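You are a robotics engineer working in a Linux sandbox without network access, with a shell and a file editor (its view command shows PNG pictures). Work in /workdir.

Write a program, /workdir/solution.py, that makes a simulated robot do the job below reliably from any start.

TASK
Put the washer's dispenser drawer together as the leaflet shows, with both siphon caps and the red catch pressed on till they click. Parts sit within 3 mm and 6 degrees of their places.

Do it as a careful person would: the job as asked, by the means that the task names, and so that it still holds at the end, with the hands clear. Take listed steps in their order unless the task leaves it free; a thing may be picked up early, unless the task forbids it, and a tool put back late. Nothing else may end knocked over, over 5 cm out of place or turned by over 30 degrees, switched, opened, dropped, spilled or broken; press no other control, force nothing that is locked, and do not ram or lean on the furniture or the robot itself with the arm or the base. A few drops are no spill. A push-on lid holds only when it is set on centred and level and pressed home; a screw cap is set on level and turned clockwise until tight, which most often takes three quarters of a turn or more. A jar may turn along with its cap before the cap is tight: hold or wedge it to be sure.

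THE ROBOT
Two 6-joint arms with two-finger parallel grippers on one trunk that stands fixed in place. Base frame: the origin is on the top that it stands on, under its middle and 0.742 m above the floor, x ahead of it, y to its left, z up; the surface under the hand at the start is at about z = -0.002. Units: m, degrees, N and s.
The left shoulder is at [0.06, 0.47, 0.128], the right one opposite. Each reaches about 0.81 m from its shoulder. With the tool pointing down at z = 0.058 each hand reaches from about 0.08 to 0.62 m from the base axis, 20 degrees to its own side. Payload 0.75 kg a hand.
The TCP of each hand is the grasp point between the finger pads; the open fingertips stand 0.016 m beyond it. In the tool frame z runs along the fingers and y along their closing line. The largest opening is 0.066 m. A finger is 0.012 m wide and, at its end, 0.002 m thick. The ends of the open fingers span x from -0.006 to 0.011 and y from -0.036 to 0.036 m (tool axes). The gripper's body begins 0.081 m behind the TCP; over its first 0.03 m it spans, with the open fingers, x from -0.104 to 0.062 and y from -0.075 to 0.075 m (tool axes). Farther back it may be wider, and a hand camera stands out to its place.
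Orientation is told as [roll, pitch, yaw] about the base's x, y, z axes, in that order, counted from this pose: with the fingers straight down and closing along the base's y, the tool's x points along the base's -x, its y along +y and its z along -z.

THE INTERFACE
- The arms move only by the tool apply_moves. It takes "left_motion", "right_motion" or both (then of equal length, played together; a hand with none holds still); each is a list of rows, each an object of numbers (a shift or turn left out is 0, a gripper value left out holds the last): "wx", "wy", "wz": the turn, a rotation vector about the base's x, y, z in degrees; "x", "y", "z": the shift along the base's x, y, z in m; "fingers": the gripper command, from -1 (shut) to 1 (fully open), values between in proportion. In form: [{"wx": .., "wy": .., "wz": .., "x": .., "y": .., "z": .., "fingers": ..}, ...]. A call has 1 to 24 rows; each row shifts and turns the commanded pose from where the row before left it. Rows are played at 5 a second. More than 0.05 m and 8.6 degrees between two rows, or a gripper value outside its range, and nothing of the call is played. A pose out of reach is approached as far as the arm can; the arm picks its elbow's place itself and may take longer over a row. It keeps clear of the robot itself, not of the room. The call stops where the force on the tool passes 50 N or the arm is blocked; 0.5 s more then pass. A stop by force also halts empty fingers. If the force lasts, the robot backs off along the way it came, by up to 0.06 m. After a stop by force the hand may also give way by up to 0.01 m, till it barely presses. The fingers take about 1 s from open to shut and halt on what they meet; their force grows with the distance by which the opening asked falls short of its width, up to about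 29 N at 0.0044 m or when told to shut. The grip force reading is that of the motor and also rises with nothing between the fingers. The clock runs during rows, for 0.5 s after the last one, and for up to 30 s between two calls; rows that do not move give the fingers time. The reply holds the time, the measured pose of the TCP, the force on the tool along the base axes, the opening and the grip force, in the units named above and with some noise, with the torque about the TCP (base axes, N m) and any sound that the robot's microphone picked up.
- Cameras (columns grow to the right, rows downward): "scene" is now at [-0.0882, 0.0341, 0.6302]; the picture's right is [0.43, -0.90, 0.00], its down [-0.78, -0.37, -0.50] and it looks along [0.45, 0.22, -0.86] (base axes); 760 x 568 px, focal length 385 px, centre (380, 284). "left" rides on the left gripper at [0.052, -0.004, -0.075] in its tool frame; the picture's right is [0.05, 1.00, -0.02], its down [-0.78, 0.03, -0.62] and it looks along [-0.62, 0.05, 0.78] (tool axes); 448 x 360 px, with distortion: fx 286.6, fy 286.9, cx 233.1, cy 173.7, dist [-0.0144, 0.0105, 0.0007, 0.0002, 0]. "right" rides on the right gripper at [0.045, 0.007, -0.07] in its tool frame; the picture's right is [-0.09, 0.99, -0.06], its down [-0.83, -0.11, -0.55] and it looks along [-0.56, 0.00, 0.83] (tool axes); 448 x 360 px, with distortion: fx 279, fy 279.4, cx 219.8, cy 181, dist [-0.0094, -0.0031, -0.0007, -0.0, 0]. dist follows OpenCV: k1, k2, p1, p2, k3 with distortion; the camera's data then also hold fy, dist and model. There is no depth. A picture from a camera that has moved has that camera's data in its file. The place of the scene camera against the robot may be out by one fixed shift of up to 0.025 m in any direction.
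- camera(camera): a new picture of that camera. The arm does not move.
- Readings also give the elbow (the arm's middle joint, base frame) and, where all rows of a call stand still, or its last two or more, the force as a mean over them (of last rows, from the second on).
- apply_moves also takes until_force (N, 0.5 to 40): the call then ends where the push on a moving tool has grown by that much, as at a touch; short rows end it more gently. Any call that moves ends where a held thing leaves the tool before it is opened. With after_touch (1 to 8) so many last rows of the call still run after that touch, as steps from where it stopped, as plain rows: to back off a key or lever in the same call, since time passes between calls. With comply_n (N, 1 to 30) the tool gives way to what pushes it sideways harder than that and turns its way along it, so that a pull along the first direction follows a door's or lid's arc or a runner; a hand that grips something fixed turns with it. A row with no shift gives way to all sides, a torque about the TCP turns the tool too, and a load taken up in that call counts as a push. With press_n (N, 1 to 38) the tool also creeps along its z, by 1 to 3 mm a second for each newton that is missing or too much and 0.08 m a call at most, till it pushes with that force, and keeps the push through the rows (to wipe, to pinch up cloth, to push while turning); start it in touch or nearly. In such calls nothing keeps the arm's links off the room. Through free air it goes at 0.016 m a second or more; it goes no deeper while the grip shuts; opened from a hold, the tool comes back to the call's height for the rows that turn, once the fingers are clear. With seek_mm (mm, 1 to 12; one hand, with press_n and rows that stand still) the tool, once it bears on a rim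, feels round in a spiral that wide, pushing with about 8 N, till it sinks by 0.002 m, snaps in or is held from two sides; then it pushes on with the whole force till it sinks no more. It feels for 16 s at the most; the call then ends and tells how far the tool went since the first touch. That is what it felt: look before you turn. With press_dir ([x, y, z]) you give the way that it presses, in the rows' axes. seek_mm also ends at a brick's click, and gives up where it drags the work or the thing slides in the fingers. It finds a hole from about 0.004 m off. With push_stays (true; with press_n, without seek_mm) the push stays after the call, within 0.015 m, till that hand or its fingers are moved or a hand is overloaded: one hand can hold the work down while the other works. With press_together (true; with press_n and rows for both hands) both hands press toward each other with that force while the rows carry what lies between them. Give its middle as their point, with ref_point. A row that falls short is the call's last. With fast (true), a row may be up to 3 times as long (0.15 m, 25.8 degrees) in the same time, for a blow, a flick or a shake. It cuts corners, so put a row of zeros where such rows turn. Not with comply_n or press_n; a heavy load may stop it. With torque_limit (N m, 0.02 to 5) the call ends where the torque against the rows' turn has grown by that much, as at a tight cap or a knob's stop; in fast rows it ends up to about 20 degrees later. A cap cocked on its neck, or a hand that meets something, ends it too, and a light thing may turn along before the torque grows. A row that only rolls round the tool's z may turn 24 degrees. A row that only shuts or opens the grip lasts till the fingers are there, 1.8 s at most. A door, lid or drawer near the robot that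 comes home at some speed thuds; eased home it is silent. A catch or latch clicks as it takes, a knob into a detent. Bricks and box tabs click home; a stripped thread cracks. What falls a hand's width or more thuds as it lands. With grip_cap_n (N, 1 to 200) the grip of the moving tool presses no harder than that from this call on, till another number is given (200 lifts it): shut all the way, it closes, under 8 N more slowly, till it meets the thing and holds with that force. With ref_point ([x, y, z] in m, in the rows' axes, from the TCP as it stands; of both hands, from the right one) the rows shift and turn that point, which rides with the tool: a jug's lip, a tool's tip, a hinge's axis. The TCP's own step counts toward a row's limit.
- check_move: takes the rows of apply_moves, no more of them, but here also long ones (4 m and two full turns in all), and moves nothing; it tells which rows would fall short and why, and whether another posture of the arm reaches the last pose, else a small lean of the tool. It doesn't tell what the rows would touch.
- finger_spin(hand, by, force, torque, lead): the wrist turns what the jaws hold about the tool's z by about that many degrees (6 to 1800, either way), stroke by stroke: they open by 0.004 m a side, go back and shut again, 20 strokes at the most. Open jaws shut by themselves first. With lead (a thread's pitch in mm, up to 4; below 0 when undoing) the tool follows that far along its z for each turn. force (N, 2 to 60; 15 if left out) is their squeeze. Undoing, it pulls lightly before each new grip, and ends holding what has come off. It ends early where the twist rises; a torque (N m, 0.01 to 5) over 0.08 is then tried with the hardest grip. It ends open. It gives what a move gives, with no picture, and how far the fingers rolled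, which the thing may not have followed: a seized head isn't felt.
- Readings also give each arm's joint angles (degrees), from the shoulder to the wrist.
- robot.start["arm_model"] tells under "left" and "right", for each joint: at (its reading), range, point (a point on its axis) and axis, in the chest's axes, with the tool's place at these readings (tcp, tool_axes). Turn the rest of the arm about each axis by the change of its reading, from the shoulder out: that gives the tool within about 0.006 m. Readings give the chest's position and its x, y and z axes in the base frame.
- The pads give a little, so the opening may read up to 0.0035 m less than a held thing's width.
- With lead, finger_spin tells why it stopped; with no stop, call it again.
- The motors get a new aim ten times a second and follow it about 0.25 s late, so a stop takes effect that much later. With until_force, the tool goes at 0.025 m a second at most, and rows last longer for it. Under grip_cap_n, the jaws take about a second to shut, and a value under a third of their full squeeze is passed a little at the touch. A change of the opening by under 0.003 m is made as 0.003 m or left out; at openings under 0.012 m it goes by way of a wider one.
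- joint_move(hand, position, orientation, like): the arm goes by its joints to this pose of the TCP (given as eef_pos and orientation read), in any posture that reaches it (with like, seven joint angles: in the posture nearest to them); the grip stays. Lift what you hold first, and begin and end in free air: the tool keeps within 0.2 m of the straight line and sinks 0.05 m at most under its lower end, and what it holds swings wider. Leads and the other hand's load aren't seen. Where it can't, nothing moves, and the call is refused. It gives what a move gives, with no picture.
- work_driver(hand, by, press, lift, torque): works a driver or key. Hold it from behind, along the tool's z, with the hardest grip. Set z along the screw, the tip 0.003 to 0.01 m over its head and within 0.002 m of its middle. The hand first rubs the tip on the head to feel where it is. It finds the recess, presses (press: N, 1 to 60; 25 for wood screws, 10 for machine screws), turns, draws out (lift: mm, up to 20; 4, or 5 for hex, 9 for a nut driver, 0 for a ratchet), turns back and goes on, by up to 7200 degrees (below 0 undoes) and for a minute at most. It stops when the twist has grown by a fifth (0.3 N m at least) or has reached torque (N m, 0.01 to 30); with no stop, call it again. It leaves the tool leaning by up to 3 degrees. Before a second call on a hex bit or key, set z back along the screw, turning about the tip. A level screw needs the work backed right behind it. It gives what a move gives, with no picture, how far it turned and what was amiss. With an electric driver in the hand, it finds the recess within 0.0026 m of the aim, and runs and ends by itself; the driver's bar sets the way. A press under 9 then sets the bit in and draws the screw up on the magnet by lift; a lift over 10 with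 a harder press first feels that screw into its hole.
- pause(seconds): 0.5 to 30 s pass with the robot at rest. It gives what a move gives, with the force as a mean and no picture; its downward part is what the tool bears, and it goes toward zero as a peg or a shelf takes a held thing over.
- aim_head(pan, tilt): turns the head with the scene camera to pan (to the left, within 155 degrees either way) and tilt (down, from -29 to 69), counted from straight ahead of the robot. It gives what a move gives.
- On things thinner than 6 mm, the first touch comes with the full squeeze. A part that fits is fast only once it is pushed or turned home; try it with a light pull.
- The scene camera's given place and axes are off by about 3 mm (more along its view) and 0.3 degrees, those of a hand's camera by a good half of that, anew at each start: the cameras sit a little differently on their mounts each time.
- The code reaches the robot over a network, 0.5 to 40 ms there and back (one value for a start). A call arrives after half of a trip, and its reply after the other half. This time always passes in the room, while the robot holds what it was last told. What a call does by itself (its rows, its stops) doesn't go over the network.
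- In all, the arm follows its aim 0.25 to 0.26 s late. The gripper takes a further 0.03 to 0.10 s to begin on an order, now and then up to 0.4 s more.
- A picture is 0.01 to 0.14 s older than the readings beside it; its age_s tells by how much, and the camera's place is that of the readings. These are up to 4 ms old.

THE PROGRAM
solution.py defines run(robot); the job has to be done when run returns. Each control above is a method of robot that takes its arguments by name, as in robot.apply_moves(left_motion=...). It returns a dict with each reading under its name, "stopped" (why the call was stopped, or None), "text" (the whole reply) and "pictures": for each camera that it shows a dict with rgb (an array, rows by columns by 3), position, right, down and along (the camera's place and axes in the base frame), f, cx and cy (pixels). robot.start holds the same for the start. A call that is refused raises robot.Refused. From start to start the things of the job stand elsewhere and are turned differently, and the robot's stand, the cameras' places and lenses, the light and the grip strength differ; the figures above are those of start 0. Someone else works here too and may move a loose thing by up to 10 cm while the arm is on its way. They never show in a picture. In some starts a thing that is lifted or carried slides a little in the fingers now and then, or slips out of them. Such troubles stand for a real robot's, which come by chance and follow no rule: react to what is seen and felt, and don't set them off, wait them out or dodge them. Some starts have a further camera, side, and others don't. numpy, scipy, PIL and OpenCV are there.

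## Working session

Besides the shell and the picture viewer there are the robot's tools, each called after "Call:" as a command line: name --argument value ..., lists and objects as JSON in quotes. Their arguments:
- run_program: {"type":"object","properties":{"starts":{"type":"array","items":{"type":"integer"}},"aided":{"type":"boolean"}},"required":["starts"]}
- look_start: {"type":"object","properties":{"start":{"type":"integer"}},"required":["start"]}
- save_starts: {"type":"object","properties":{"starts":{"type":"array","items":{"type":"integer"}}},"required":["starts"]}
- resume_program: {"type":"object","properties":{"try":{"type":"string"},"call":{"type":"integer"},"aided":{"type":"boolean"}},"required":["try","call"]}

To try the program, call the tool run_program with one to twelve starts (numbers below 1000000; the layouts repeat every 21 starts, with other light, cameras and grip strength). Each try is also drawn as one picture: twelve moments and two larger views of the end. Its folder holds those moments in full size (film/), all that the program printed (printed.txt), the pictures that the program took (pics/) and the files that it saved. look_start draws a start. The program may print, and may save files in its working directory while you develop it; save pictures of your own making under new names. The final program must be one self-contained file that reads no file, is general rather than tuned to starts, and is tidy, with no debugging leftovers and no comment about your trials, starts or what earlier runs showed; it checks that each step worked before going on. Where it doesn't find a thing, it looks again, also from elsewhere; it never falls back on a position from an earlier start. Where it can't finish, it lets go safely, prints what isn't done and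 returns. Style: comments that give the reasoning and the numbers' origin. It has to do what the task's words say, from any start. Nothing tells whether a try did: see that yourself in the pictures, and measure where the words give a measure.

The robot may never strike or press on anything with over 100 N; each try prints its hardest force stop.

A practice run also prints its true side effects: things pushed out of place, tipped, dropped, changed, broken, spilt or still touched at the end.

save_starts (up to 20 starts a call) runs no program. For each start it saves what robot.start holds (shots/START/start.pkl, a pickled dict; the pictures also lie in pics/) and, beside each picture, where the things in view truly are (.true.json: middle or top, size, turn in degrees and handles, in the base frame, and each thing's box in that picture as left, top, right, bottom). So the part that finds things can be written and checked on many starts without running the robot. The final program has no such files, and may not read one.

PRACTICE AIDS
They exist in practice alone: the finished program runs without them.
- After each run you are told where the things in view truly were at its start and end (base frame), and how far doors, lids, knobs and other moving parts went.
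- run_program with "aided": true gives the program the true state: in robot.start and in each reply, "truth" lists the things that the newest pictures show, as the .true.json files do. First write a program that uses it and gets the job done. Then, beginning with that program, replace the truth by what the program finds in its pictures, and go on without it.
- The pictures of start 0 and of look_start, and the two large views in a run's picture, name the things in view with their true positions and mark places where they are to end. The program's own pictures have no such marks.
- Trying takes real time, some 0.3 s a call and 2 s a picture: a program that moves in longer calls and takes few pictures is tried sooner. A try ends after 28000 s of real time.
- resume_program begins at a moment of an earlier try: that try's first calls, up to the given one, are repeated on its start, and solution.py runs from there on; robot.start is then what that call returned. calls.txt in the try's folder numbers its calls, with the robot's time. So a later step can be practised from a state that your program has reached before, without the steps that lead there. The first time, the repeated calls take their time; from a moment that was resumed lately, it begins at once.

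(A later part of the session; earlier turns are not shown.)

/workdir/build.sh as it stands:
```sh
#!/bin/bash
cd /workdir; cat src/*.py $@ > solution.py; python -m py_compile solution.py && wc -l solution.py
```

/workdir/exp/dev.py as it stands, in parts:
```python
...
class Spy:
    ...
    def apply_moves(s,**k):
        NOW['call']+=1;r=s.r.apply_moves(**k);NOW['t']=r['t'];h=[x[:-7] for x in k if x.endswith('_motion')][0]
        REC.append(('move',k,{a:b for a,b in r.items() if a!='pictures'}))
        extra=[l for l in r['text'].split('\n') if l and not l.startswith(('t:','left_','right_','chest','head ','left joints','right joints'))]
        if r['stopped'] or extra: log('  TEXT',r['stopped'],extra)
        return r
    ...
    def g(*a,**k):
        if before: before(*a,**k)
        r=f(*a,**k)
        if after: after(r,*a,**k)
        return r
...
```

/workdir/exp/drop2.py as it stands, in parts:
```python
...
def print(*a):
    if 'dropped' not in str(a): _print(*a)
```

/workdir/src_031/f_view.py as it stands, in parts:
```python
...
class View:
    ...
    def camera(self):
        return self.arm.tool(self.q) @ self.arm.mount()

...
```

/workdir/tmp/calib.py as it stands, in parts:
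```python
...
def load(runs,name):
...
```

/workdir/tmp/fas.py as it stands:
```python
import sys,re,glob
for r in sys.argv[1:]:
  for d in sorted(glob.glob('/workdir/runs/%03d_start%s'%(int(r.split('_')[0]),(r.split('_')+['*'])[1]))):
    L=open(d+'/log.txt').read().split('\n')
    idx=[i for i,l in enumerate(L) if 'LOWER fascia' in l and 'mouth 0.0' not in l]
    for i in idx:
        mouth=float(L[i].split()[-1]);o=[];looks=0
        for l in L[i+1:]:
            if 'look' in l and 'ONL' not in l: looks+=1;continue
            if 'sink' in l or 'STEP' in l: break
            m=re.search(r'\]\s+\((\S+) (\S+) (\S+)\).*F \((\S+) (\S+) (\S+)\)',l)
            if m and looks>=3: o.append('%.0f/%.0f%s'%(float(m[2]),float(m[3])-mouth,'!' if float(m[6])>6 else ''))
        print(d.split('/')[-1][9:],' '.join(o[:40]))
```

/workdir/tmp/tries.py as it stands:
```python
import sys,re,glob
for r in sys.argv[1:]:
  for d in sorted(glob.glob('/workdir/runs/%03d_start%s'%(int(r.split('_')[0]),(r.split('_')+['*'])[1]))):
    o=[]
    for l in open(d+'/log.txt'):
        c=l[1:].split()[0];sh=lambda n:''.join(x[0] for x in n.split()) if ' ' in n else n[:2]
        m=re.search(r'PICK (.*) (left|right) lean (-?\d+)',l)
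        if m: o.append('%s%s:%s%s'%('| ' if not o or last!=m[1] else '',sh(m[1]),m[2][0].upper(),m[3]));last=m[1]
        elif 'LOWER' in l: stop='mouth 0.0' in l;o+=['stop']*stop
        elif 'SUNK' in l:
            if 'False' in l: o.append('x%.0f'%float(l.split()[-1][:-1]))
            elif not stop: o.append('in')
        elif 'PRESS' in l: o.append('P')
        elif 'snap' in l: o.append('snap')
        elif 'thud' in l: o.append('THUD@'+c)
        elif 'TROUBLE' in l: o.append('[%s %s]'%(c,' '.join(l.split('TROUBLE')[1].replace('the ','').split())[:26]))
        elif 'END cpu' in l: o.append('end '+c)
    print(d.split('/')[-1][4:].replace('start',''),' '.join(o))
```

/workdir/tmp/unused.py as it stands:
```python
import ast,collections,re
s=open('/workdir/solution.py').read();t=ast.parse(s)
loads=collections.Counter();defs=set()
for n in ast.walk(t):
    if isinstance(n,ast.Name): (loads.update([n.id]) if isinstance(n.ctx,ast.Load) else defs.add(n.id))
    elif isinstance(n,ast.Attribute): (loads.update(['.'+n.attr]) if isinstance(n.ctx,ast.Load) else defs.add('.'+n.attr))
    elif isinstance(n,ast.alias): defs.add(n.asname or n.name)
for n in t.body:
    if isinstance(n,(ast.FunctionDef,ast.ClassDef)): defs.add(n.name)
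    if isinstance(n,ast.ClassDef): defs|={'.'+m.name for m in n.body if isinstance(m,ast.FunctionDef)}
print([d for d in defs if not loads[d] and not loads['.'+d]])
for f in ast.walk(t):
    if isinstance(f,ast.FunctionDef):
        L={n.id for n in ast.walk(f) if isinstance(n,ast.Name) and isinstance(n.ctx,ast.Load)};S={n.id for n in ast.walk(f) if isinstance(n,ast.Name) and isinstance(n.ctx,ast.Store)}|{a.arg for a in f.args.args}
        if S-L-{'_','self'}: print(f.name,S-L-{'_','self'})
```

```bash
cd /workdir/tmp && python tries.py 36; python fas.py 36 | cut -c1-220; cd .. && ./build.sh && rm -rf src_037 && cp -r src src_037 && cp solution.py final_037.py && python -m pyflakes solution.py 2>/dev/null; python tmp/unused.py
```

```text
146 | ga:L-24 in | ca:L90 stop ca:L40 in P snap | bi:L0 in | si:L0 in | bc:L90 stop bc:L40 snap in | sc:L-50 in P snap | fa:R0 stop fa:L0 in end 509
159 | ga:L-12 in | ca:L90 stop ca:L35 in P snap | bi:L0 in | si:L12 in | bc:L40 x29 snap in | sc:R90 stop sc:L40 snap in | fa:L-12 in end 498
315 | ga:L-12 in | ca:L-90 stop ca:L35 in P snap | bi:L0 in | si:L0 in | bc:L63 stop bc:L40 in snap | sc:L-45 in P snap | fa:R0 stop fa:L0 in end 505
318 | ga:L-12 in | ca:R-24 stop ca:L45 in P snap | bi:L12 in | si:L0 [258 stopped in row 15 (left ha] si:L0 [276 stopped in row 4 (left han] si:L0 in | bc:L35 x28 x28 in P snap | sc:L45 in P snap | fa:L34 in end 588
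319 | ga:L-12 in | ca:L35 in P snap | bi:L0 in | si:L0 in | bc:L45 in P snap | sc:L40 in P snap | fa:L12 [418 stopped in row 7 (left han] fa:L24 in end 485
320 | ga:L-12 in | ca:R45 in snap | bi:L0 in | si:L24 in | bc:L-90 stop bc:L40 in snap | sc:L90 stop sc:L40 in snap | fa:R0 stop fa:L0 in end 498
321 | ga:L-12 in | ca:R40 in P snap | bi:L34 in | si:L0 in | bc:L45 snap in | sc:L40 snap in | fa:R34 in end 445
322 | ga:L-34 x14 in | ca:L-90 stop ca:L35 in P snap | bi:L0 in | si:L0 in | bc:L-90 stop bc:L40 in P snap | sc:L40 in P snap | fa:L0 in end 569
323 | ga:L-24 in | ca:R45 stop ca:L0 in snap | bi:L0 in | si:L-12 in | bc:L40 in P snap | sc:L40 in P snap | dr:L0 | fa:R0 stop fa:L34 in end 555
324 | ga:L-24 in | ca:L-90 stop ca:L40 in snap | bi:L0 in | si:L0 in | bc:L-90 stop bc:L40 in P snap | sc:L45 in snap | fa:L-12 in end 462
325 | ga:L-34 in | ca:L-90 stop ca:L40 in P snap | bi:L12 in | si:L34 in | bc:L40 in P snap | sc:R40 in P snap | dr:R0 | fa:R-24 in end 513
326 | ga:L-12 in | ca:L-50 in P snap | bi:L0 in | si:L12 in | bc:L-45 snap in | sc:R45 in snap | fa:L24 in end 456
146 -4/6 -4/4 -4/4 -1/2 1/2 1/0 2/-3 2/-4 2/-6 2/-9 2/-10 2/-13
159 -3/8 -2/7 -3/4 -3/2 -4/6 -2/5 -4/3 -3/7 -2/3 -3/3 -0/2 2/2 2/-2 3/-3! 4/-3! 4/-3 3/-3 3/-3! 3/-3! 3/-4 3/-4 3/-4! 4/-4 4/-4 3/-6 3/-8 3/-10 3/-13
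315 -4/9 -3/4 -3/3 -3/6 -4/6 -4/2 -0/2 1/2 1/0 0/-2 1/-3 1/-5 1/-8 1/-10 1/-12
318 -4/6 -4/5 -4/2 -4/5 -2/4 -2/3 0/2 1/2 2/-0 2/-2 2/-2 2/-2 2/-3 1/-3 2/-4 2/-7 2/-10 2/-12
319 -2/6 -3/3 -4/3 0/2 1/2 1/2 2/-1 2/-3 2/-3! 2/-3 2/-3 2/-3! 2/-4 2/-7 2/-10 2/-12
320 -4/6 -3/2 0/2 2/2 2/-2 2/-3 3/-6 2/-11 3/-15
321 -5/9 -3/6 -4/3 0/1 0/1 1/-1 2/-5 2/-8 1/-10 2/-13
322 -3/6 -4/4 -3/2 -1/2 2/2 2/-1 2/-4 3/-4! 3/-6 3/-10 3/-12
323 -3/8 -3/6 -3/6 -4/4 -1/1 1/2 1/2 2/-0 2/-4 2/-7 1/-8 2/-8 2/-10 2/-12
324 -4/10 -3/10 -3/3 -3/1 -1/2 2/2 2/-1 2/-4 2/-5 3/-9 2/-10 1/-11 2/-13
325 -4/9 -4/8 -3/5 -3/2 -1/2 1/1 1/-1 1/-4 1/-7 1/-9 1/-11
326 -5/10 -4/7 -4/3 -3/2 -2/2 2/2 2/-2 4/-2! 4/-2 4/-3! 4/-3! 3/-2 3/-2! 4/-2 4/-2! 4/-2! 4/-3 4/-3 4/-3 3/-3! 3/-3! 3/20 -4/12 -4/10 -4/6 -4/4 -4/2 -0/3 2/3 2/0 2/-2 2/-4 2/-7 2/-9 2/-12
2436 solution.py
['.__getitem__', 'run', '.__init__', '_']
```

Call:
run_program --starts '[420,421,422,423,424,425,426,427,428,429,430]'

```text
start 420: the program ran to its end; ended at 739 s after 606 calls; force stops 0; side effects: none; picture: runs/037_start420/film.png
truly, at the start (base frame, m): dispenser drawer middle [0.152, 0.225, 0.026], turned 25.0 degrees; softener insert middle [0.35, 0.165, 0.021], turned -172.0 degrees; bleach insert middle [0.355, 0.329, 0.021], turned 147.0 degrees; liquid gate middle [0.249, -0.031, 0.031], turned 117.0 degrees; fascia panel middle [0.299, -0.131, 0.033], turned -179.0 degrees; softener siphon cap middle [0.297, 0.489, 0.009], turned -176.0 degrees; bleach siphon cap middle [0.208, 0.5, 0.009], turned 54.0 degrees; release catch middle [0.158, -0.06, 0.007], turned -137.0 degrees
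truly, at the end (base frame, m): dispenser drawer middle [0.152, 0.224, 0.026], turned 24.0 degrees; softener insert middle [0.2, 0.199, 0.025], turned 24.0 degrees; bleach insert middle [0.171, 0.266, 0.025], turned -156.0 degrees; liquid gate middle [0.116, 0.234, 0.028], turned -156.0 degrees; fascia panel middle [0.192, 0.132, 0.036], turned 24.0 degrees; softener siphon cap middle [0.2, 0.199, 0.038], turned 22.0 degrees; bleach siphon cap middle [0.171, 0.266, 0.038], turned -127.0 degrees; release catch middle [0.153, 0.308, 0.04], turned -156.0 degrees; descaler sachets box middle [0.55, 0.7, 0.06], turned 160.0 degrees

start 421: the program ran to its end; ended at 665 s after 587 calls; force stops 0; side effects: none; picture: runs/037_start421/film.png
truly, at the start (base frame, m): dispenser drawer middle [0.267, 0.098, 0.021], turned 64.0 degrees; softener insert middle [0.438, 0.11, 0.017], turned -50.0 degrees; bleach insert middle [0.372, 0.321, 0.017], turned 44.0 degrees; liquid gate middle [0.22, -0.083, 0.025], turned 77.0 degrees; fascia panel middle [0.212, -0.337, 0.027], turned 89.0 degrees; softener siphon cap middle [0.235, 0.269, 0.005], turned 105.0 degrees; bleach siphon cap middle [0.421, 0.22, 0.005], turned 77.0 degrees; release catch middle [0.357, -0.051, 0.004], turned 117.0 degrees; slotted block middle [0.22, -0.083, 0.005], turned -103.0 degrees; dispenser drawer leaflet middle [0.625, -0.009, 0.122], turned -83.0 degrees; descaler sachets box middle [0.607, 0.558, 0.079], turned -118.0 degrees
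truly, at the end (base frame, m): dispenser drawer middle [0.269, 0.095, 0.021], turned 63.0 degrees; softener insert middle [0.318, 0.105, 0.02], turned -117.0 degrees; bleach insert middle [0.259, 0.135, 0.02], turned -27.0 degrees; liquid gate middle [0.238, 0.081, 0.023], turned -117.0 degrees; fascia panel middle [0.352, 0.053, 0.03], turned 62.0 degrees; softener siphon cap middle [0.318, 0.105, 0.031], turned 60.0 degrees; bleach siphon cap middle [0.259, 0.135, 0.031], turned 63.0 degrees; release catch middle [0.222, 0.155, 0.033], turned 63.0 degrees; descaler sachets box middle [0.607, 0.558, 0.079], turned -118.0 degrees; slotted block middle [0.22, -0.083, 0.005], turned -103.0 degrees

start 422: the program ran to its end; ended at 576 s after 478 calls; force stops 0; side effects: none; picture: runs/037_start422/film.png
truly, at the start (base frame, m): dispenser drawer middle [0.139, 0.144, 0.021], turned 164.0 degrees; softener insert middle [0.322, -0.007, 0.016], turned -166.0 degrees; bleach insert middle [0.188, 0.323, 0.016], turned 106.0 degrees; liquid gate middle [0.328, 0.369, 0.025], turned 29.0 degrees; fascia panel middle [0.208, -0.021, 0.028], turned -122.0 degrees; softener siphon cap middle [0.309, 0.204, 0.004], turned -117.0 degrees; bleach siphon cap middle [0.3, 0.119, 0.004], turned -23.0 degrees; release catch middle [0.333, 0.428, 0.002], turned 174.0 degrees; slotted block middle [0.329, 0.35, 0.003], turned -154.0 degrees; dispenser drawer leaflet middle [0.56, 0.205, 0.122], turned -85.0 degrees; descaler sachets box middle [0.504, 0.656, 0.077], turned -113.0 degrees
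truly, at the end (base frame, m): dispenser drawer middle [0.139, 0.138, 0.021], turned 164.0 degrees; softener insert middle [0.117, 0.187, 0.02], turned 164.0 degrees; bleach insert middle [0.098, 0.118, 0.02], turned -106.0 degrees; liquid gate middle [0.16, 0.108, 0.023], turned 164.0 degrees; fascia panel middle [0.166, 0.235, 0.031], turned 164.0 degrees; softener siphon cap middle [0.117, 0.187, 0.033], turned 164.0 degrees; bleach siphon cap middle [0.098, 0.118, 0.033], turned 164.0 degrees; release catch middle [0.086, 0.075, 0.035], turned -16.0 degrees; slotted block middle [0.329, 0.35, 0.003], turned -154.0 degrees; descaler sachets box middle [0.504, 0.656, 0.077], turned -113.0 degrees; dispenser drawer leaflet middle [0.56, 0.205, 0.122], turned -85.0 degrees

start 423: the program ran to its end; ended at 804 s after 675 calls; force stops 0; side effects: none; picture: runs/037_start423/film.png
truly, at the start (base frame, m): dispenser drawer middle [0.077, 0.145, 0.017], turned -99.0 degrees; softener insert middle [0.322, 0.264, 0.012], turned -91.0 degrees; bleach insert middle [0.183, 0.345, 0.012], turned 169.0 degrees; liquid gate middle [0.203, -0.02, 0.021], turned 95.0 degrees; fascia panel middle [0.231, -0.209, 0.024], turned -87.0 degrees; softener siphon cap middle [0.009, 0.298, 0.0], turned 166.0 degrees; bleach siphon cap middle [0.302, 0.07, 0.0], turned -38.0 degrees; release catch middle [0.437, -0.056, -0.001], turned 42.0 degrees; dispenser drawer leaflet middle [0.504, 0.297, 0.124], turned -100.0 degrees
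truly, at the end (base frame, m): dispenser drawer middle [0.075, 0.142, 0.017], turned -99.0 degrees; softener insert middle [0.029, 0.117, 0.016], turned 81.0 degrees; bleach insert middle [0.099, 0.106, 0.016], turned 171.0 degrees; liquid gate middle [0.102, 0.165, 0.019], turned -99.0 degrees; fascia panel middle [-0.021, 0.157, 0.026], turned -99.0 degrees; softener siphon cap middle [0.029, 0.117, 0.028], turned 48.0 degrees; bleach siphon cap middle [0.099, 0.106, 0.028], turned -57.0 degrees; release catch middle [0.141, 0.099, 0.03], turned -99.0 degrees; dispenser drawer leaflet middle [0.504, 0.297, 0.124], turned -100.0 degrees; descaler sachets box middle [0.562, 0.762, 0.076], turned -60.0 degrees
Trying again: the softener cap isn't where it was

start 424: the program ran to its end; ended at 624 s after 543 calls; force stops 0; side effects: none; picture: runs/037_start424/film.png
truly, at the start (base frame, m): dispenser drawer middle [0.405, 0.186, 0.018], turned -84.0 degrees; softener insert middle [0.247, 0.269, 0.013], turned -105.0 degrees; bleach insert middle [0.219, 0.059, 0.013], turned 81.0 degrees; liquid gate middle [0.388, 0.034, 0.022], turned 89.0 degrees; fascia panel middle [0.172, -0.089, 0.024], turned 25.0 degrees; softener siphon cap middle [0.265, 0.144, 0.001], turned -62.0 degrees; bleach siphon cap middle [0.155, 0.28, 0.001], turned 69.0 degrees; release catch middle [0.04, 0.192, 0.0], turned 72.0 degrees; slotted block middle [0.388, 0.034, 0.0], turned -91.0 degrees; dispenser drawer leaflet middle [0.63, 0.188, 0.123], turned -83.0 degrees; descaler sachets box middle [0.539, 0.696, 0.025], turned -46.0 degrees
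truly, at the end (base frame, m): dispenser drawer middle [0.415, 0.179, 0.018], turned -84.0 degrees; softener insert middle [0.379, 0.142, 0.017], turned 96.0 degrees; bleach insert middle [0.449, 0.149, 0.017], turned 96.0 degrees; liquid gate middle [0.436, 0.209, 0.02], turned 96.0 degrees; fascia panel middle [0.318, 0.17, 0.027], turned -84.0 degrees; softener siphon cap middle [0.379, 0.142, 0.029], turned 83.0 degrees; bleach siphon cap middle [0.449, 0.149, 0.029], turned 98.0 degrees; release catch middle [0.492, 0.154, 0.031], turned 96.0 degrees; descaler sachets box middle [0.539, 0.696, 0.025], turned -46.0 degrees

start 425: the program ran to its end; ended at 747 s after 638 calls; force stops 0; side effects: none; picture: runs/037_start425/film.png
truly, at the start (base frame, m): dispenser drawer middle [0.434, 0.186, 0.028], turned 174.0 degrees; softener insert middle [0.297, -0.082, 0.023], turned 175.0 degrees; bleach insert middle [0.279, 0.455, 0.023], turned 116.0 degrees; liquid gate middle [0.229, 0.203, 0.032], turned -85.0 degrees; fascia panel middle [0.152, -0.233, 0.035], turned -117.0 degrees; softener siphon cap middle [0.242, 0.036, 0.009], turned 74.0 degrees; bleach siphon cap middle [0.363, 0.375, 0.009], turned 160.0 degrees; release catch middle [0.422, -0.059, 0.008], turned 10.0 degrees; slotted block middle [0.229, 0.203, 0.009], turned 95.0 degrees; descaler sachets box middle [0.717, 0.534, 0.075], turned -127.0 degrees
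truly, at the end (base frame, m): dispenser drawer middle [0.434, 0.188, 0.028], turned 175.0 degrees; softener insert middle [0.403, 0.234, 0.027], turned -5.0 degrees; bleach insert middle [0.396, 0.158, 0.027], turned -95.0 degrees; liquid gate middle [0.463, 0.16, 0.03], turned -5.0 degrees; fascia panel middle [0.444, 0.293, 0.038], turned 175.0 degrees; softener siphon cap middle [0.403, 0.234, 0.04], turned -170.0 degrees; bleach siphon cap middle [0.396, 0.158, 0.04], turned -171.0 degrees; release catch middle [0.391, 0.111, 0.042], turned 175.0 degrees; slotted block middle [0.229, 0.203, 0.009], turned 95.0 degrees

start 426: the program ran to its end; ended at 704 s after 586 calls; force stops 0; side effects: none; picture: runs/037_start426/film.png
truly, at the start (base frame, m): dispenser drawer middle [0.272, 0.07, 0.023], turned -131.0 degrees; softener insert middle [0.382, 0.267, 0.018], turned 141.0 degrees; bleach insert middle [0.351, -0.108, 0.018], turned -100.0 degrees; liquid gate middle [0.45, 0.134, 0.027], turned 133.0 degrees; fascia panel middle [0.201, -0.125, 0.029], turned -167.0 degrees; softener siphon cap middle [0.246, 0.26, 0.007], turned 41.0 degrees; bleach siphon cap middle [0.203, 0.339, 0.007], turned -142.0 degrees; release catch middle [0.392, -0.311, 0.005], turned -148.0 degrees; slotted block middle [0.45, 0.134, 0.006], turned -47.0 degrees; dispenser drawer leaflet middle [0.64, 0.075, 0.128], turned -92.0 degrees
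truly, at the end (base frame, m): dispenser drawer middle [0.275, 0.07, 0.023], turned -131.0 degrees; softener insert middle [0.226, 0.071, 0.022], turned -131.0 degrees; bleach insert middle [0.276, 0.026, 0.022], turned 49.0 degrees; liquid gate middle [0.309, 0.076, 0.025], turned -131.0 degrees; fascia panel middle [0.204, 0.13, 0.032], turned -131.0 degrees; softener siphon cap middle [0.226, 0.071, 0.033], turned -132.0 degrees; bleach siphon cap middle [0.276, 0.026, 0.033], turned 33.0 degrees; release catch middle [0.308, 0.0, 0.035], turned -130.0 degrees; descaler sachets box middle [0.639, 0.54, 0.061], turned 150.0 degrees; slotted block middle [0.45, 0.134, 0.006], turned -47.0 degrees

start 427: the program ran to its end; ended at 687 s after 581 calls; force stops 0; side effects: none; picture: runs/037_start427/film.png
truly, at the start (base frame, m): dispenser drawer middle [0.189, 0.167, 0.019], turned -100.0 degrees; softener insert middle [0.258, -0.004, 0.014], turned -61.0 degrees; bleach insert middle [0.245, 0.363, 0.014], turned 3.0 degrees; liquid gate middle [0.374, -0.067, 0.023], turned 82.0 degrees; fascia panel middle [0.388, 0.08, 0.026], turned -9.0 degrees; softener siphon cap middle [0.451, 0.368, 0.001], turned -3.0 degrees; bleach siphon cap middle [0.42, 0.241, 0.001], turned 124.0 degrees; release catch middle [0.116, 0.053, -0.001], turned 20.0 degrees; descaler sachets box middle [0.611, 0.653, 0.073], turned -105.0 degrees
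truly, at the end (base frame, m): dispenser drawer middle [0.197, 0.155, 0.019], turned -101.0 degrees; softener insert middle [0.149, 0.129, 0.018], turned 79.0 degrees; bleach insert middle [0.221, 0.116, 0.018], turned 169.0 degrees; liquid gate middle [0.226, 0.179, 0.021], turned 79.0 degrees; fascia panel middle [0.095, 0.175, 0.029], turned -101.0 degrees; softener siphon cap middle [0.149, 0.129, 0.032], turned -27.0 degrees; bleach siphon cap middle [0.221, 0.116, 0.03], turned 18.0 degrees; descaler sachets box middle [0.611, 0.653, 0.073], turned -105.0 degrees; slotted block middle [0.374, -0.067, 0.0], turned -98.0 degrees

start 428: the program ran to its end; ended at 806 s after 675 calls; force stops 0; side effects: none; picture: runs/037_start428/film.png
truly, at the start (base frame, m): dispenser drawer middle [0.447, 0.187, 0.028], turned 47.0 degrees; softener insert middle [0.26, 0.245, 0.023], turned -63.0 degrees; bleach insert middle [0.234, 0.541, 0.023], turned -10.0 degrees; liquid gate middle [0.401, -0.057, 0.032], turned -119.0 degrees; fascia panel middle [0.148, -0.122, 0.034], turned -173.0 degrees; softener siphon cap middle [0.349, 0.51, 0.01], turned -23.0 degrees; bleach siphon cap middle [0.271, 0.118, 0.01], turned 62.0 degrees; release catch middle [0.289, -0.097, 0.008], turned 29.0 degrees; descaler sachets box middle [0.654, 0.706, 0.082], turned -34.0 degrees; dispenser drawer leaflet middle [0.679, 0.217, 0.128], turned -91.0 degrees
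truly, at the end (base frame, m): dispenser drawer middle [0.433, 0.22, 0.028], turned 27.0 degrees; softener insert middle [0.482, 0.197, 0.027], turned 27.0 degrees; bleach insert middle [0.45, 0.263, 0.027], turned 117.0 degrees; liquid gate middle [0.396, 0.228, 0.03], turned -153.0 degrees; fascia panel middle [0.479, 0.129, 0.037], turned 27.0 degrees; softener siphon cap middle [0.482, 0.197, 0.039], turned -170.0 degrees; bleach siphon cap middle [0.45, 0.263, 0.039], turned -154.0 degrees; release catch middle [0.428, 0.304, 0.041], turned -153.0 degrees

start 429: the program ran to its end; ended at 819 s after 692 calls; force stops 0; side effects: none; picture: runs/037_start429/film.png
truly, at the start (base frame, m): dispenser drawer middle [0.193, 0.163, 0.02], turned -29.0 degrees; softener insert middle [0.267, 0.457, 0.015], turned -49.0 degrees; bleach insert middle [0.414, 0.322, 0.015], turned 130.0 degrees; liquid gate middle [0.397, 0.002, 0.023], turned 86.0 degrees; fascia panel middle [0.253, -0.058, 0.026], turned 125.0 degrees; softener siphon cap middle [0.15, 0.334, 0.003], turned 82.0 degrees; bleach siphon cap middle [0.404, 0.16, 0.003], turned 159.0 degrees; release catch middle [0.392, 0.234, 0.001], turned 49.0 degrees; dispenser drawer leaflet middle [0.602, 0.319, 0.124], turned -79.0 degrees; slotted block middle [0.397, 0.002, 0.002], turned -94.0 degrees
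truly, at the end (base frame, m): dispenser drawer middle [0.194, 0.164, 0.02], turned -30.0 degrees; softener insert middle [0.203, 0.112, 0.019], turned 150.0 degrees; bleach insert middle [0.237, 0.173, 0.019], turned 60.0 degrees; liquid gate middle [0.181, 0.197, 0.022], turned 150.0 degrees; fascia panel middle [0.146, 0.08, 0.029], turned -30.0 degrees; softener siphon cap middle [0.203, 0.112, 0.03], turned 145.0 degrees; bleach siphon cap middle [0.237, 0.173, 0.03], turned -15.0 degrees; dispenser drawer leaflet middle [0.602, 0.319, 0.124], turned -79.0 degrees
Trying again: the softener cap isn't where it was

start 430: the program ran to its end; ended at 699 s after 600 calls; force stops 0; side effects: none; picture: runs/037_start430/film.png
truly, at the start (base frame, m): dispenser drawer middle [0.399, 0.005, 0.022], turned 75.0 degrees; softener insert middle [0.169, 0.146, 0.016], turned 106.0 degrees; bleach insert middle [0.333, 0.28, 0.016], turned -144.0 degrees; liquid gate middle [0.266, -0.134, 0.026], turned 46.0 degrees; fascia panel middle [0.121, -0.081, 0.028], turned 77.0 degrees; softener siphon cap middle [0.341, -0.307, 0.003], turned -112.0 degrees; bleach siphon cap middle [0.449, 0.403, 0.003], turned 97.0 degrees; release catch middle [0.223, 0.032, 0.002], turned 40.0 degrees; slotted block middle [0.266, -0.134, 0.003], turned -134.0 degrees; dispenser drawer leaflet middle [0.669, 0.068, 0.118], turned -88.0 degrees
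truly, at the end (base frame, m): dispenser drawer middle [0.381, -0.023, 0.022], turned 57.0 degrees; softener insert middle [0.437, -0.016, 0.02], turned 57.0 degrees; bleach insert middle [0.374, 0.023, 0.02], turned 147.0 degrees; liquid gate middle [0.344, -0.035, 0.024], turned 57.0 degrees; fascia panel middle [0.469, -0.081, 0.031], turned 57.0 degrees; softener siphon cap middle [0.437, -0.016, 0.033], turned -124.0 degrees; bleach siphon cap middle [0.374, 0.023, 0.033], turned 59.0 degrees; release catch middle [0.334, 0.05, 0.035], turned 57.0 degrees; slotted block middle [0.266, -0.134, 0.003], turned -134.0 degrees; descaler sachets box middle [0.644, 0.495, 0.074], turned -121.0 degrees
```

```bash
cd /workdir && tail -2 runs/037_start427/calls.txt runs/037_start429/calls.txt; awk '$1>440 {printf "%s:%s:%s ", $1,$2,substr($4,1,2)}' runs/037_start427/calls.txt | cut -c1-1500; echo; ls runs/037_start427/pics | grep png | tail -32 | tr '\n' ' '; echo;  ls runs/037_start429/pics | grep png | tail -14 | tr '\n' ' '; python - <<'E'
import cv2,numpy as np,glob
ims=[]
for r,idx in ((427,range(-24,0,2)),(429,(-4,-3,-2,-1))):
    F=sorted(glob.glob('runs/037_start%d/pics/*.png'%r))
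    for i in idx:
        im=cv2.resize(cv2.imread(F[i]),(380,305));cv2.putText(im,'%d %s'%(r,F[i].split('/')[-1][:5]),(5,20),0,.7,(0,255,255),2);ims.append(im)
cv2.imwrite('tmp/a.png',np.vstack([np.hstack(ims[i:i+4]) for i in (0,4,8,12)]))
E
```

```text
441:529.0:ap 442:530.4:ap 443:531.9:ap 444:532.0:ca 445:532.4:ch 446:532.4:ch 447:535.5:ap 448:536.6:ap 449:536.6:ca 450:537.4:ch 451:537.4:ch 452:537.4:ch 453:542.8:ap 454:544.1:ap 455:545.4:ap 456:545.4:ca 457:547.3:ap 458:547.3:ca 459:548.5:ap 460:549.6:ap 461:550.7:ap 462:551.8:ap 463:553.1:ap 464:555.1:ap 465:555.1:ca 466:555.2:ch 467:560.5:ap 468:563.8:ap 469:565.4:ap 470:565.6:ch 471:565.7:ch 472:570.0:ap 473:570.9:ap 474:570.9:ca 475:571.1:ca 476:573.1:ap 477:573.1:ca 478:573.2:ca 479:574.8:ap 480:575.9:ap 481:577.0:ap 482:578.2:ap 483:579.3:ap 484:579.3:ca 485:579.4:ca 486:581.0:ap 487:582.1:ap 488:583.2:ap 489:584.3:ap 490:585.4:ap 491:586.6:ap 492:587.7:ap 493:588.8:ap 494:589.9:ap 495:591.0:ap 496:591.7:ap 497:592.5:ap 498:593.2:ap 499:593.9:ap 500:594.6:ap 501:595.3:ap 502:596.0:ap 503:597.1:ap 504:598.9:ap 505:598.9:ca 506:599.0:ca 507:599.5:ch 508:603.8:ap 509:603.8:ch 510:605.1:ap 511:605.2:ch 512:608.1:ap 513:609.4:ap 514:609.4:ca 515:609.9:ch 516:609.9:ch 517:610.0:ch 518:612.3:ap 519:613.6:ap 520:613.6:ca 521:615.6:ap 522:615.6:ca 523:616.8:ap 524:617.9:ap 525:619.0:ap 526:620.1:ap 527:621.5:ap 528:623.4:ap 529:623.4:ca 530:623.5:ch 531:628.9:ap 532:629.6:ap 533:631.1:ap 534:631.3:ch 535:631.3:ch 536:636.6:ap 537:637.9:ap 538:638.8:ap 539:638.8:ca 540:639.0:ca 541:641.2:ap 542:641.2:ca 543:641.4:ca 544:643.1:ap 545:644.2:ap 546:645.4:ap 547:646.5:ap 548:647.6:ap 549:648.7:ap 550:649.8:ap 551:650.9:ap 552:652.1:ap 553:653.2:ap 554:654.3:ap 555:654.3:ca 556:6

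432_left.png 433_right.png 442_left.png 443_right.png 462_left.png 463_right.png 470_left.png 487_left.png 492_left.png 500_left.png 502_left.png 509_left.png 518_left.png 519_right.png 522_left.png 523_right.png 529_left.png 530_right.png 550_left.png 551_right.png 560_left.png 566_left.png 568_left.png 575_left.png 586_left.png 587_right.png 589_left.png 590_right.png 602_left.png 603_right.png 622_left.png 623_right.png 
628_left.png 629_right.png 655_left.png 656_right.png 658_left.png 659_right.png 696_left.png 697_right.png 699_left.png 700_right.png 719_left.png 720_right.png 738_left.png 739_right.png tail: option used in invalid context -- 2
```

View /workdir/tmp/a.png

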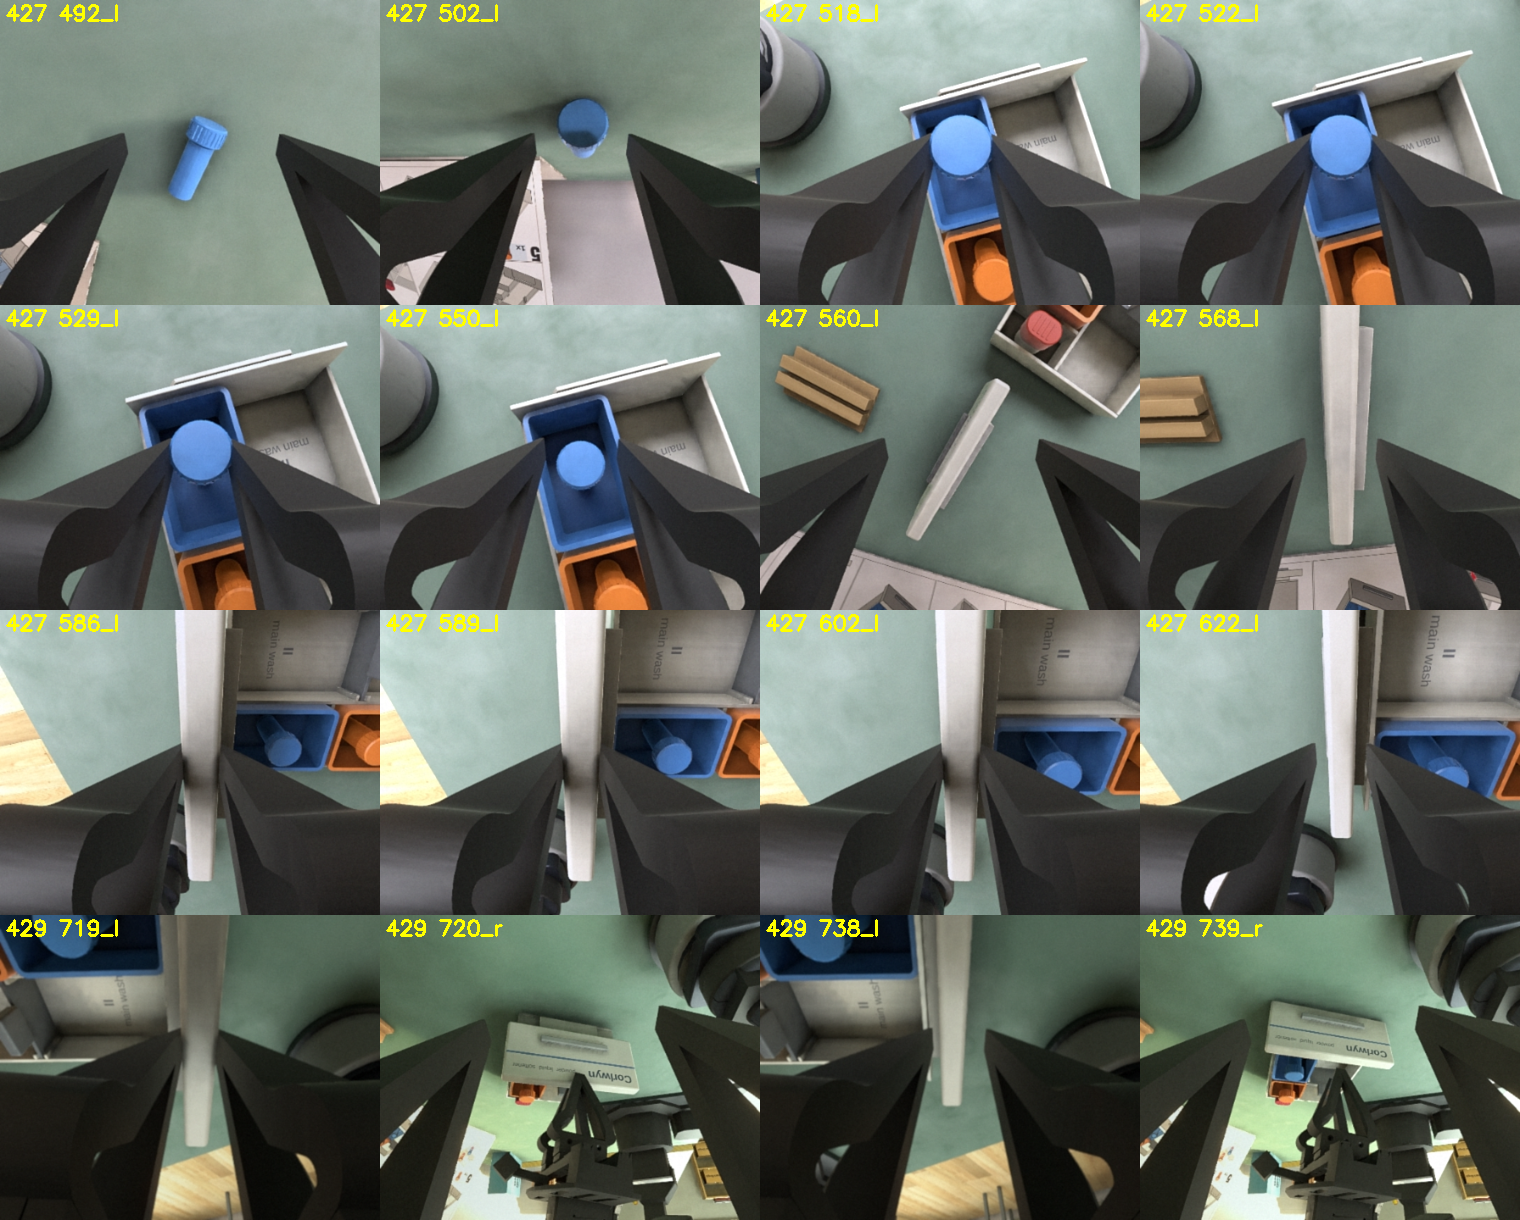

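```bash
cd /workdir && grep camera runs/037_start429/calls.txt | tail -n 1; cat > solution.py <<'E'
import numpy as np,re
def run(robot):
    print(re.findall('heard.*',robot.start.get('text','')),robot.start.get('left_force'))
    T={}
    for c in ('left','right','scene'):
        T.update({t['name']:t for t in robot.camera(camera=c).get('truth') or []})
    D=T['dispenser drawer'];g=lambda t:np.array(t.get('centre',t.get('middle')))
    a=np.radians(D['yaw']);c,n=np.cos(a),np.sin(a);k=sum(D['size'])/.371
    for name,p in (('release catch',(34,75.5,13.4)),('softener siphon cap',(34,-41.5,11.2)),('bleach siphon cap',(34,30.5,11.2))):
        if name in T: print(name,((g(T[name])-g(D))@np.array([[c,-n,0],[n,c,0],[0,0,1]])*1e3-k*np.array(p)).round(1),T[name].get('tilt'))
E
```

```text
686 804.1 s camera
```

Call:
resume_program --try "037_start427" --call 501 --aided true

```text
start 427: the program ran to its end; ended at 595 s after 3 calls; force stops 0; side effects: dd softener siphon is still touched; picture: runs/038_start427/film.png
truly, at the start (base frame, m): dispenser drawer middle [0.189, 0.167, 0.019], turned -100.0 degrees; softener insert middle [0.258, -0.004, 0.014], turned -61.0 degrees; bleach insert middle [0.245, 0.363, 0.014], turned 3.0 degrees; liquid gate middle [0.374, -0.067, 0.023], turned 82.0 degrees; fascia panel middle [0.388, 0.08, 0.026], turned -9.0 degrees; softener siphon cap middle [0.451, 0.368, 0.001], turned -3.0 degrees; bleach siphon cap middle [0.42, 0.241, 0.001], turned 124.0 degrees; release catch middle [0.116, 0.053, -0.001], turned 20.0 degrees; descaler sachets box middle [0.611, 0.653, 0.073], turned -105.0 degrees
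truly, at the end (base frame, m): dispenser drawer middle [0.193, 0.156, 0.019], turned -102.0 degrees; softener insert middle [0.145, 0.131, 0.018], turned 78.0 degrees; bleach insert middle [0.217, 0.117, 0.018], turned 168.0 degrees; liquid gate middle [0.223, 0.18, 0.021], turned 78.0 degrees; fascia panel middle [0.388, 0.08, 0.026], turned -9.0 degrees; softener siphon cap middle [0.145, 0.131, 0.032], turned -27.0 degrees; bleach siphon cap middle [0.217, 0.117, 0.03], turned 17.0 degrees; release catch middle [0.263, 0.107, 0.033], turned 79.0 degrees; slotted block middle [0.374, -0.067, 0.0], turned -98.0 degrees
[] [-0.6, 1.9, 6.6]
release catch [-1.7  0.7  0.2] 0
softener siphon cap [-0.7  1.1  1.4] 0
bleach siphon cap [-1.9  0.1 -0.6] 0
```

Call:
resume_program --try "037_start427" --call 500 --aided true

```text
start 427: the program ran to its end; ended at 595 s after 3 calls; force stops 0; side effects: dd softener siphon is still touched; picture: runs/039_start427/film.png
truly, at the start (base frame, m): dispenser drawer middle [0.189, 0.167, 0.019], turned -100.0 degrees; softener insert middle [0.258, -0.004, 0.014], turned -61.0 degrees; bleach insert middle [0.245, 0.363, 0.014], turned 3.0 degrees; liquid gate middle [0.374, -0.067, 0.023], turned 82.0 degrees; fascia panel middle [0.388, 0.08, 0.026], turned -9.0 degrees; softener siphon cap middle [0.451, 0.368, 0.001], turned -3.0 degrees; bleach siphon cap middle [0.42, 0.241, 0.001], turned 124.0 degrees; release catch middle [0.116, 0.053, -0.001], turned 20.0 degrees; descaler sachets box middle [0.611, 0.653, 0.073], turned -105.0 degrees
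truly, at the end (base frame, m): dispenser drawer middle [0.193, 0.156, 0.019], turned -102.0 degrees; softener insert middle [0.145, 0.131, 0.018], turned 78.0 degrees; bleach insert middle [0.217, 0.117, 0.018], turned 168.0 degrees; liquid gate middle [0.223, 0.18, 0.021], turned 78.0 degrees; fascia panel middle [0.388, 0.08, 0.026], turned -9.0 degrees; softener siphon cap middle [0.145, 0.131, 0.031], turned -27.0 degrees; bleach siphon cap middle [0.217, 0.117, 0.03], turned 17.0 degrees; release catch middle [0.263, 0.106, 0.033], turned 79.0 degrees; slotted block middle [0.374, -0.067, 0.0], turned -98.0 degrees
[] [-0.8, 1.9, 19.7]
release catch [-0.7  0.9  0.2] 0
softener siphon cap [-0.7  1.1  0.4] 0
bleach siphon cap [-1.9  0.1 -0.6] 0
```

Call:
resume_program --try "037_start429" --call 686 --aided true

```text
start 429: the program ran to its end; ended at 804 s after 3 calls; force stops 0; side effects: none; picture: runs/040_start429/film.png
truly, at the start (base frame, m): dispenser drawer middle [0.193, 0.163, 0.02], turned -29.0 degrees; softener insert middle [0.267, 0.457, 0.015], turned -49.0 degrees; bleach insert middle [0.414, 0.322, 0.015], turned 130.0 degrees; liquid gate middle [0.397, 0.002, 0.023], turned 86.0 degrees; fascia panel middle [0.253, -0.058, 0.026], turned 125.0 degrees; softener siphon cap middle [0.15, 0.334, 0.003], turned 82.0 degrees; bleach siphon cap middle [0.404, 0.16, 0.003], turned 159.0 degrees; release catch middle [0.392, 0.234, 0.001], turned 49.0 degrees; dispenser drawer leaflet middle [0.602, 0.319, 0.124], turned -79.0 degrees; slotted block middle [0.397, 0.002, 0.002], turned -94.0 degrees
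truly, at the end (base frame, m): dispenser drawer middle [0.194, 0.164, 0.02], turned -30.0 degrees; softener insert middle [0.203, 0.112, 0.019], turned 150.0 degrees; bleach insert middle [0.237, 0.173, 0.019], turned 60.0 degrees; liquid gate middle [0.181, 0.197, 0.022], turned 150.0 degrees; fascia panel middle [0.146, 0.08, 0.029], turned -30.0 degrees; softener siphon cap middle [0.203, 0.112, 0.03], turned 145.0 degrees; bleach siphon cap middle [0.237, 0.173, 0.03], turned -15.0 degrees; release catch middle [0.259, 0.211, 0.032], turned -30.0 degrees; slotted block middle [0.397, 0.002, 0.002], turned -94.0 degrees
[] [0.5, -0.4, -3.5]
release catch [-0.1  0.1 -1. ] 0
softener siphon cap [ 0.9 -0.4 -0.8] 0
bleach siphon cap [-0.2 -0.2 -0.8] 0
```

```bash
cd /workdir && cat > solution.py <<'E'
def run(robot):
    print('text' in robot.start, [l for l in robot.start.get('text','').split('\n') if not l.startswith(('left','right','chest','head ','t:'))])
    r=robot.apply_moves(left_motion=[{'z':0.005}]*9)
    print([l for l in r['text'].split('\n') if not l.startswith(('left','right','chest','head ','t:'))])
E
```

```text
(no output)
```

Call:
resume_program --try "037_start427" --call 500 --aided true

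```text
start 427: the program ran to its end; ended at 597 s after 1 calls; force stops 0; side effects: dd softener siphon is still touched; picture: runs/041_start427/film.png
truly, at the start (base frame, m): dispenser drawer middle [0.189, 0.167, 0.019], turned -100.0 degrees; softener insert middle [0.258, -0.004, 0.014], turned -61.0 degrees; bleach insert middle [0.245, 0.363, 0.014], turned 3.0 degrees; liquid gate middle [0.374, -0.067, 0.023], turned 82.0 degrees; fascia panel middle [0.388, 0.08, 0.026], turned -9.0 degrees; softener siphon cap middle [0.451, 0.368, 0.001], turned -3.0 degrees; bleach siphon cap middle [0.42, 0.241, 0.001], turned 124.0 degrees; release catch middle [0.116, 0.053, -0.001], turned 20.0 degrees; descaler sachets box middle [0.611, 0.653, 0.073], turned -105.0 degrees
truly, at the end (base frame, m): dispenser drawer middle [0.194, 0.161, 0.019], turned -103.0 degrees; softener insert middle [0.146, 0.136, 0.018], turned 77.0 degrees; bleach insert middle [0.217, 0.12, 0.018], turned 167.0 degrees; liquid gate middle [0.224, 0.184, 0.021], turned 77.0 degrees; fascia panel middle [0.388, 0.08, 0.026], turned -9.0 degrees; softener siphon cap middle [0.146, 0.136, 0.058], turned -28.0 degrees; bleach siphon cap middle [0.217, 0.12, 0.03], turned 16.0 degrees; release catch middle [0.263, 0.109, 0.033], turned 77.0 degrees; slotted block middle [0.374, -0.067, 0.0], turned -98.0 degrees
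True []
[]
```

```bash
cd /workdir && cat > solution.py <<'E'
def run(robot):
    f=lambda r:print([l for l in r['text'].split('\n') if not l.startswith(('left','right','chest','head ','t:'))],r['t'],r['left_force'],r['left_width'])
    f(robot.start)
    f(robot.apply_moves(left_motion=[{'z':0.005}]*9))
E
grep -h "heard" runs/036_start3*/log.txt | cut -d' ' -f3- | sort | uniq -c
```

```text
     30   TEXT None ['heard: snap']
```

Call:
resume_program --try "037_start427" --call 502

```text
start 427: the program ran to its end; ended at 598 s after 1 calls; force stops 0; side effects: dd softener siphon is still touched; picture: runs/042_start427/film.png
truly, at the start (base frame, m): dispenser drawer middle [0.189, 0.167, 0.019], turned -100.0 degrees; softener insert middle [0.258, -0.004, 0.014], turned -61.0 degrees; bleach insert middle [0.245, 0.363, 0.014], turned 3.0 degrees; liquid gate middle [0.374, -0.067, 0.023], turned 82.0 degrees; fascia panel middle [0.388, 0.08, 0.026], turned -9.0 degrees; softener siphon cap middle [0.451, 0.368, 0.001], turned -3.0 degrees; bleach siphon cap middle [0.42, 0.241, 0.001], turned 124.0 degrees; release catch middle [0.116, 0.053, -0.001], turned 20.0 degrees; descaler sachets box middle [0.611, 0.653, 0.073], turned -105.0 degrees
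truly, at the end (base frame, m): dispenser drawer middle [0.193, 0.159, 0.019], turned -103.0 degrees; softener insert middle [0.143, 0.135, 0.018], turned 77.0 degrees; bleach insert middle [0.216, 0.119, 0.018], turned 167.0 degrees; liquid gate middle [0.223, 0.183, 0.021], turned 77.0 degrees; fascia panel middle [0.388, 0.08, 0.026], turned -9.0 degrees; softener siphon cap middle [0.143, 0.136, 0.065], turned -28.0 degrees; bleach siphon cap middle [0.216, 0.119, 0.03], turned 16.0 degrees; release catch middle [0.261, 0.108, 0.033], turned 78.0 degrees; slotted block middle [0.374, -0.067, 0.0], turned -98.0 degrees
[] 596.0 [-0.5, 1.5, 6.4] 0.0226
[] 598.3 [0.6, -0.7, -4.5] 0.0226
```

Call:
resume_program --try "037_start427" --call 503

```text
start 427: the program ran to its end; ended at 599 s after 1 calls; force stops 0; side effects: none; picture: runs/043_start427/film.png
truly, at the start (base frame, m): dispenser drawer middle [0.189, 0.167, 0.019], turned -100.0 degrees; softener insert middle [0.258, -0.004, 0.014], turned -61.0 degrees; bleach insert middle [0.245, 0.363, 0.014], turned 3.0 degrees; liquid gate middle [0.374, -0.067, 0.023], turned 82.0 degrees; fascia panel middle [0.388, 0.08, 0.026], turned -9.0 degrees; softener siphon cap middle [0.451, 0.368, 0.001], turned -3.0 degrees; bleach siphon cap middle [0.42, 0.241, 0.001], turned 124.0 degrees; release catch middle [0.116, 0.053, -0.001], turned 20.0 degrees; descaler sachets box middle [0.611, 0.653, 0.073], turned -105.0 degrees
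truly, at the end (base frame, m): dispenser drawer middle [0.193, 0.156, 0.019], turned -102.0 degrees; softener insert middle [0.145, 0.131, 0.018], turned 78.0 degrees; bleach insert middle [0.217, 0.117, 0.018], turned 168.0 degrees; liquid gate middle [0.223, 0.18, 0.021], turned 78.0 degrees; fascia panel middle [0.388, 0.08, 0.026], turned -9.0 degrees; softener siphon cap middle [0.145, 0.131, 0.032], turned -27.0 degrees; bleach siphon cap middle [0.217, 0.117, 0.03], turned 17.0 degrees; release catch middle [0.263, 0.107, 0.033], turned 79.0 degrees; slotted block middle [0.374, -0.067, 0.0], turned -98.0 degrees
['heard: snap'] 597.1 [-0.6, 1.4, 3.4] 0.0317
[] 599.5 [0.8, -0.7, -4.3] 0.0317
```

```bash
cd /workdir && cat > solution.py <<'E'
def run(robot):
    f=lambda r:print([l for l in r['text'].split('\n') if not l.startswith(('left','right','chest','head ','t:'))],r['t'],r['left_force'],r['left_width'])
    f(robot.start)
    f(robot.apply_moves(left_motion=[{'z':0.002}]*2))
    f(robot.apply_moves(left_motion=[{'fingers':-1}]*2))
    f(robot.apply_moves(left_motion=[{'z':0.004}]*6))
E
cd tmp; python - <<'E'
import glob,pickle,collections
N=collections.Counter()
for d in sorted(glob.glob('/workdir/runs/0[23]*/rec.pkl')):
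    R=pickle.load(open(d,'rb'))[1]
    for i,e in enumerate(R):
        if e[0]=='move' and 'snap' in e[2]['text']:
            h=[k for k in e[1] if k.endswith('motion')][0];rows=e[1][h]
            kind='fingers' if 'fingers' in rows[0] else 'down' if sum(r['z'] for r in rows)<0 else 'up'
            N[kind]+=1
            if kind!='down': print(d.split('/')[-2],i+1,kind,e[2][h[:-6]+'force'])
print(N)
E
```

```text
036_start159 411 up [6.7, -3.6, 4.3]
036_start323 176 up [1.2, -1.2, 8.7]
Counter({'down': 287, 'up': 2})
```

Call:
resume_program --try "037_start427" --call 503

```text
start 427: the program ran to its end; ended at 601 s after 3 calls; force stops 0; side effects: dd softener siphon is still touched; picture: runs/044_start427/film.png
truly, at the start (base frame, m): dispenser drawer middle [0.189, 0.167, 0.019], turned -100.0 degrees; softener insert middle [0.258, -0.004, 0.014], turned -61.0 degrees; bleach insert middle [0.245, 0.363, 0.014], turned 3.0 degrees; liquid gate middle [0.374, -0.067, 0.023], turned 82.0 degrees; fascia panel middle [0.388, 0.08, 0.026], turned -9.0 degrees; softener siphon cap middle [0.451, 0.368, 0.001], turned -3.0 degrees; bleach siphon cap middle [0.42, 0.241, 0.001], turned 124.0 degrees; release catch middle [0.116, 0.053, -0.001], turned 20.0 degrees; descaler sachets box middle [0.611, 0.653, 0.073], turned -105.0 degrees
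truly, at the end (base frame, m): dispenser drawer middle [0.194, 0.16, 0.019], turned -102.0 degrees; softener insert middle [0.144, 0.135, 0.035], turned 78.0 degrees; bleach insert middle [0.217, 0.12, 0.018], turned 168.0 degrees; liquid gate middle [0.223, 0.184, 0.021], turned 78.0 degrees; fascia panel middle [0.388, 0.08, 0.026], turned -9.0 degrees; softener siphon cap middle [0.144, 0.135, 0.049], turned -27.0 degrees; bleach siphon cap middle [0.217, 0.12, 0.03], turned 17.0 degrees; release catch middle [0.263, 0.11, 0.033], turned 78.0 degrees; slotted block middle [0.374, -0.067, 0.0], turned -98.0 degrees
['heard: snap'] 597.1 [-0.6, 1.4, 3.4] 0.0317
[] 598.1 [-0.2, 0.6, -0.2] 0.0317
[] 599.2 [-1.1, 2.2, 0.0] 0.0226
[] 600.9 [-0.7, 0.5, -5.2] 0.0226
```

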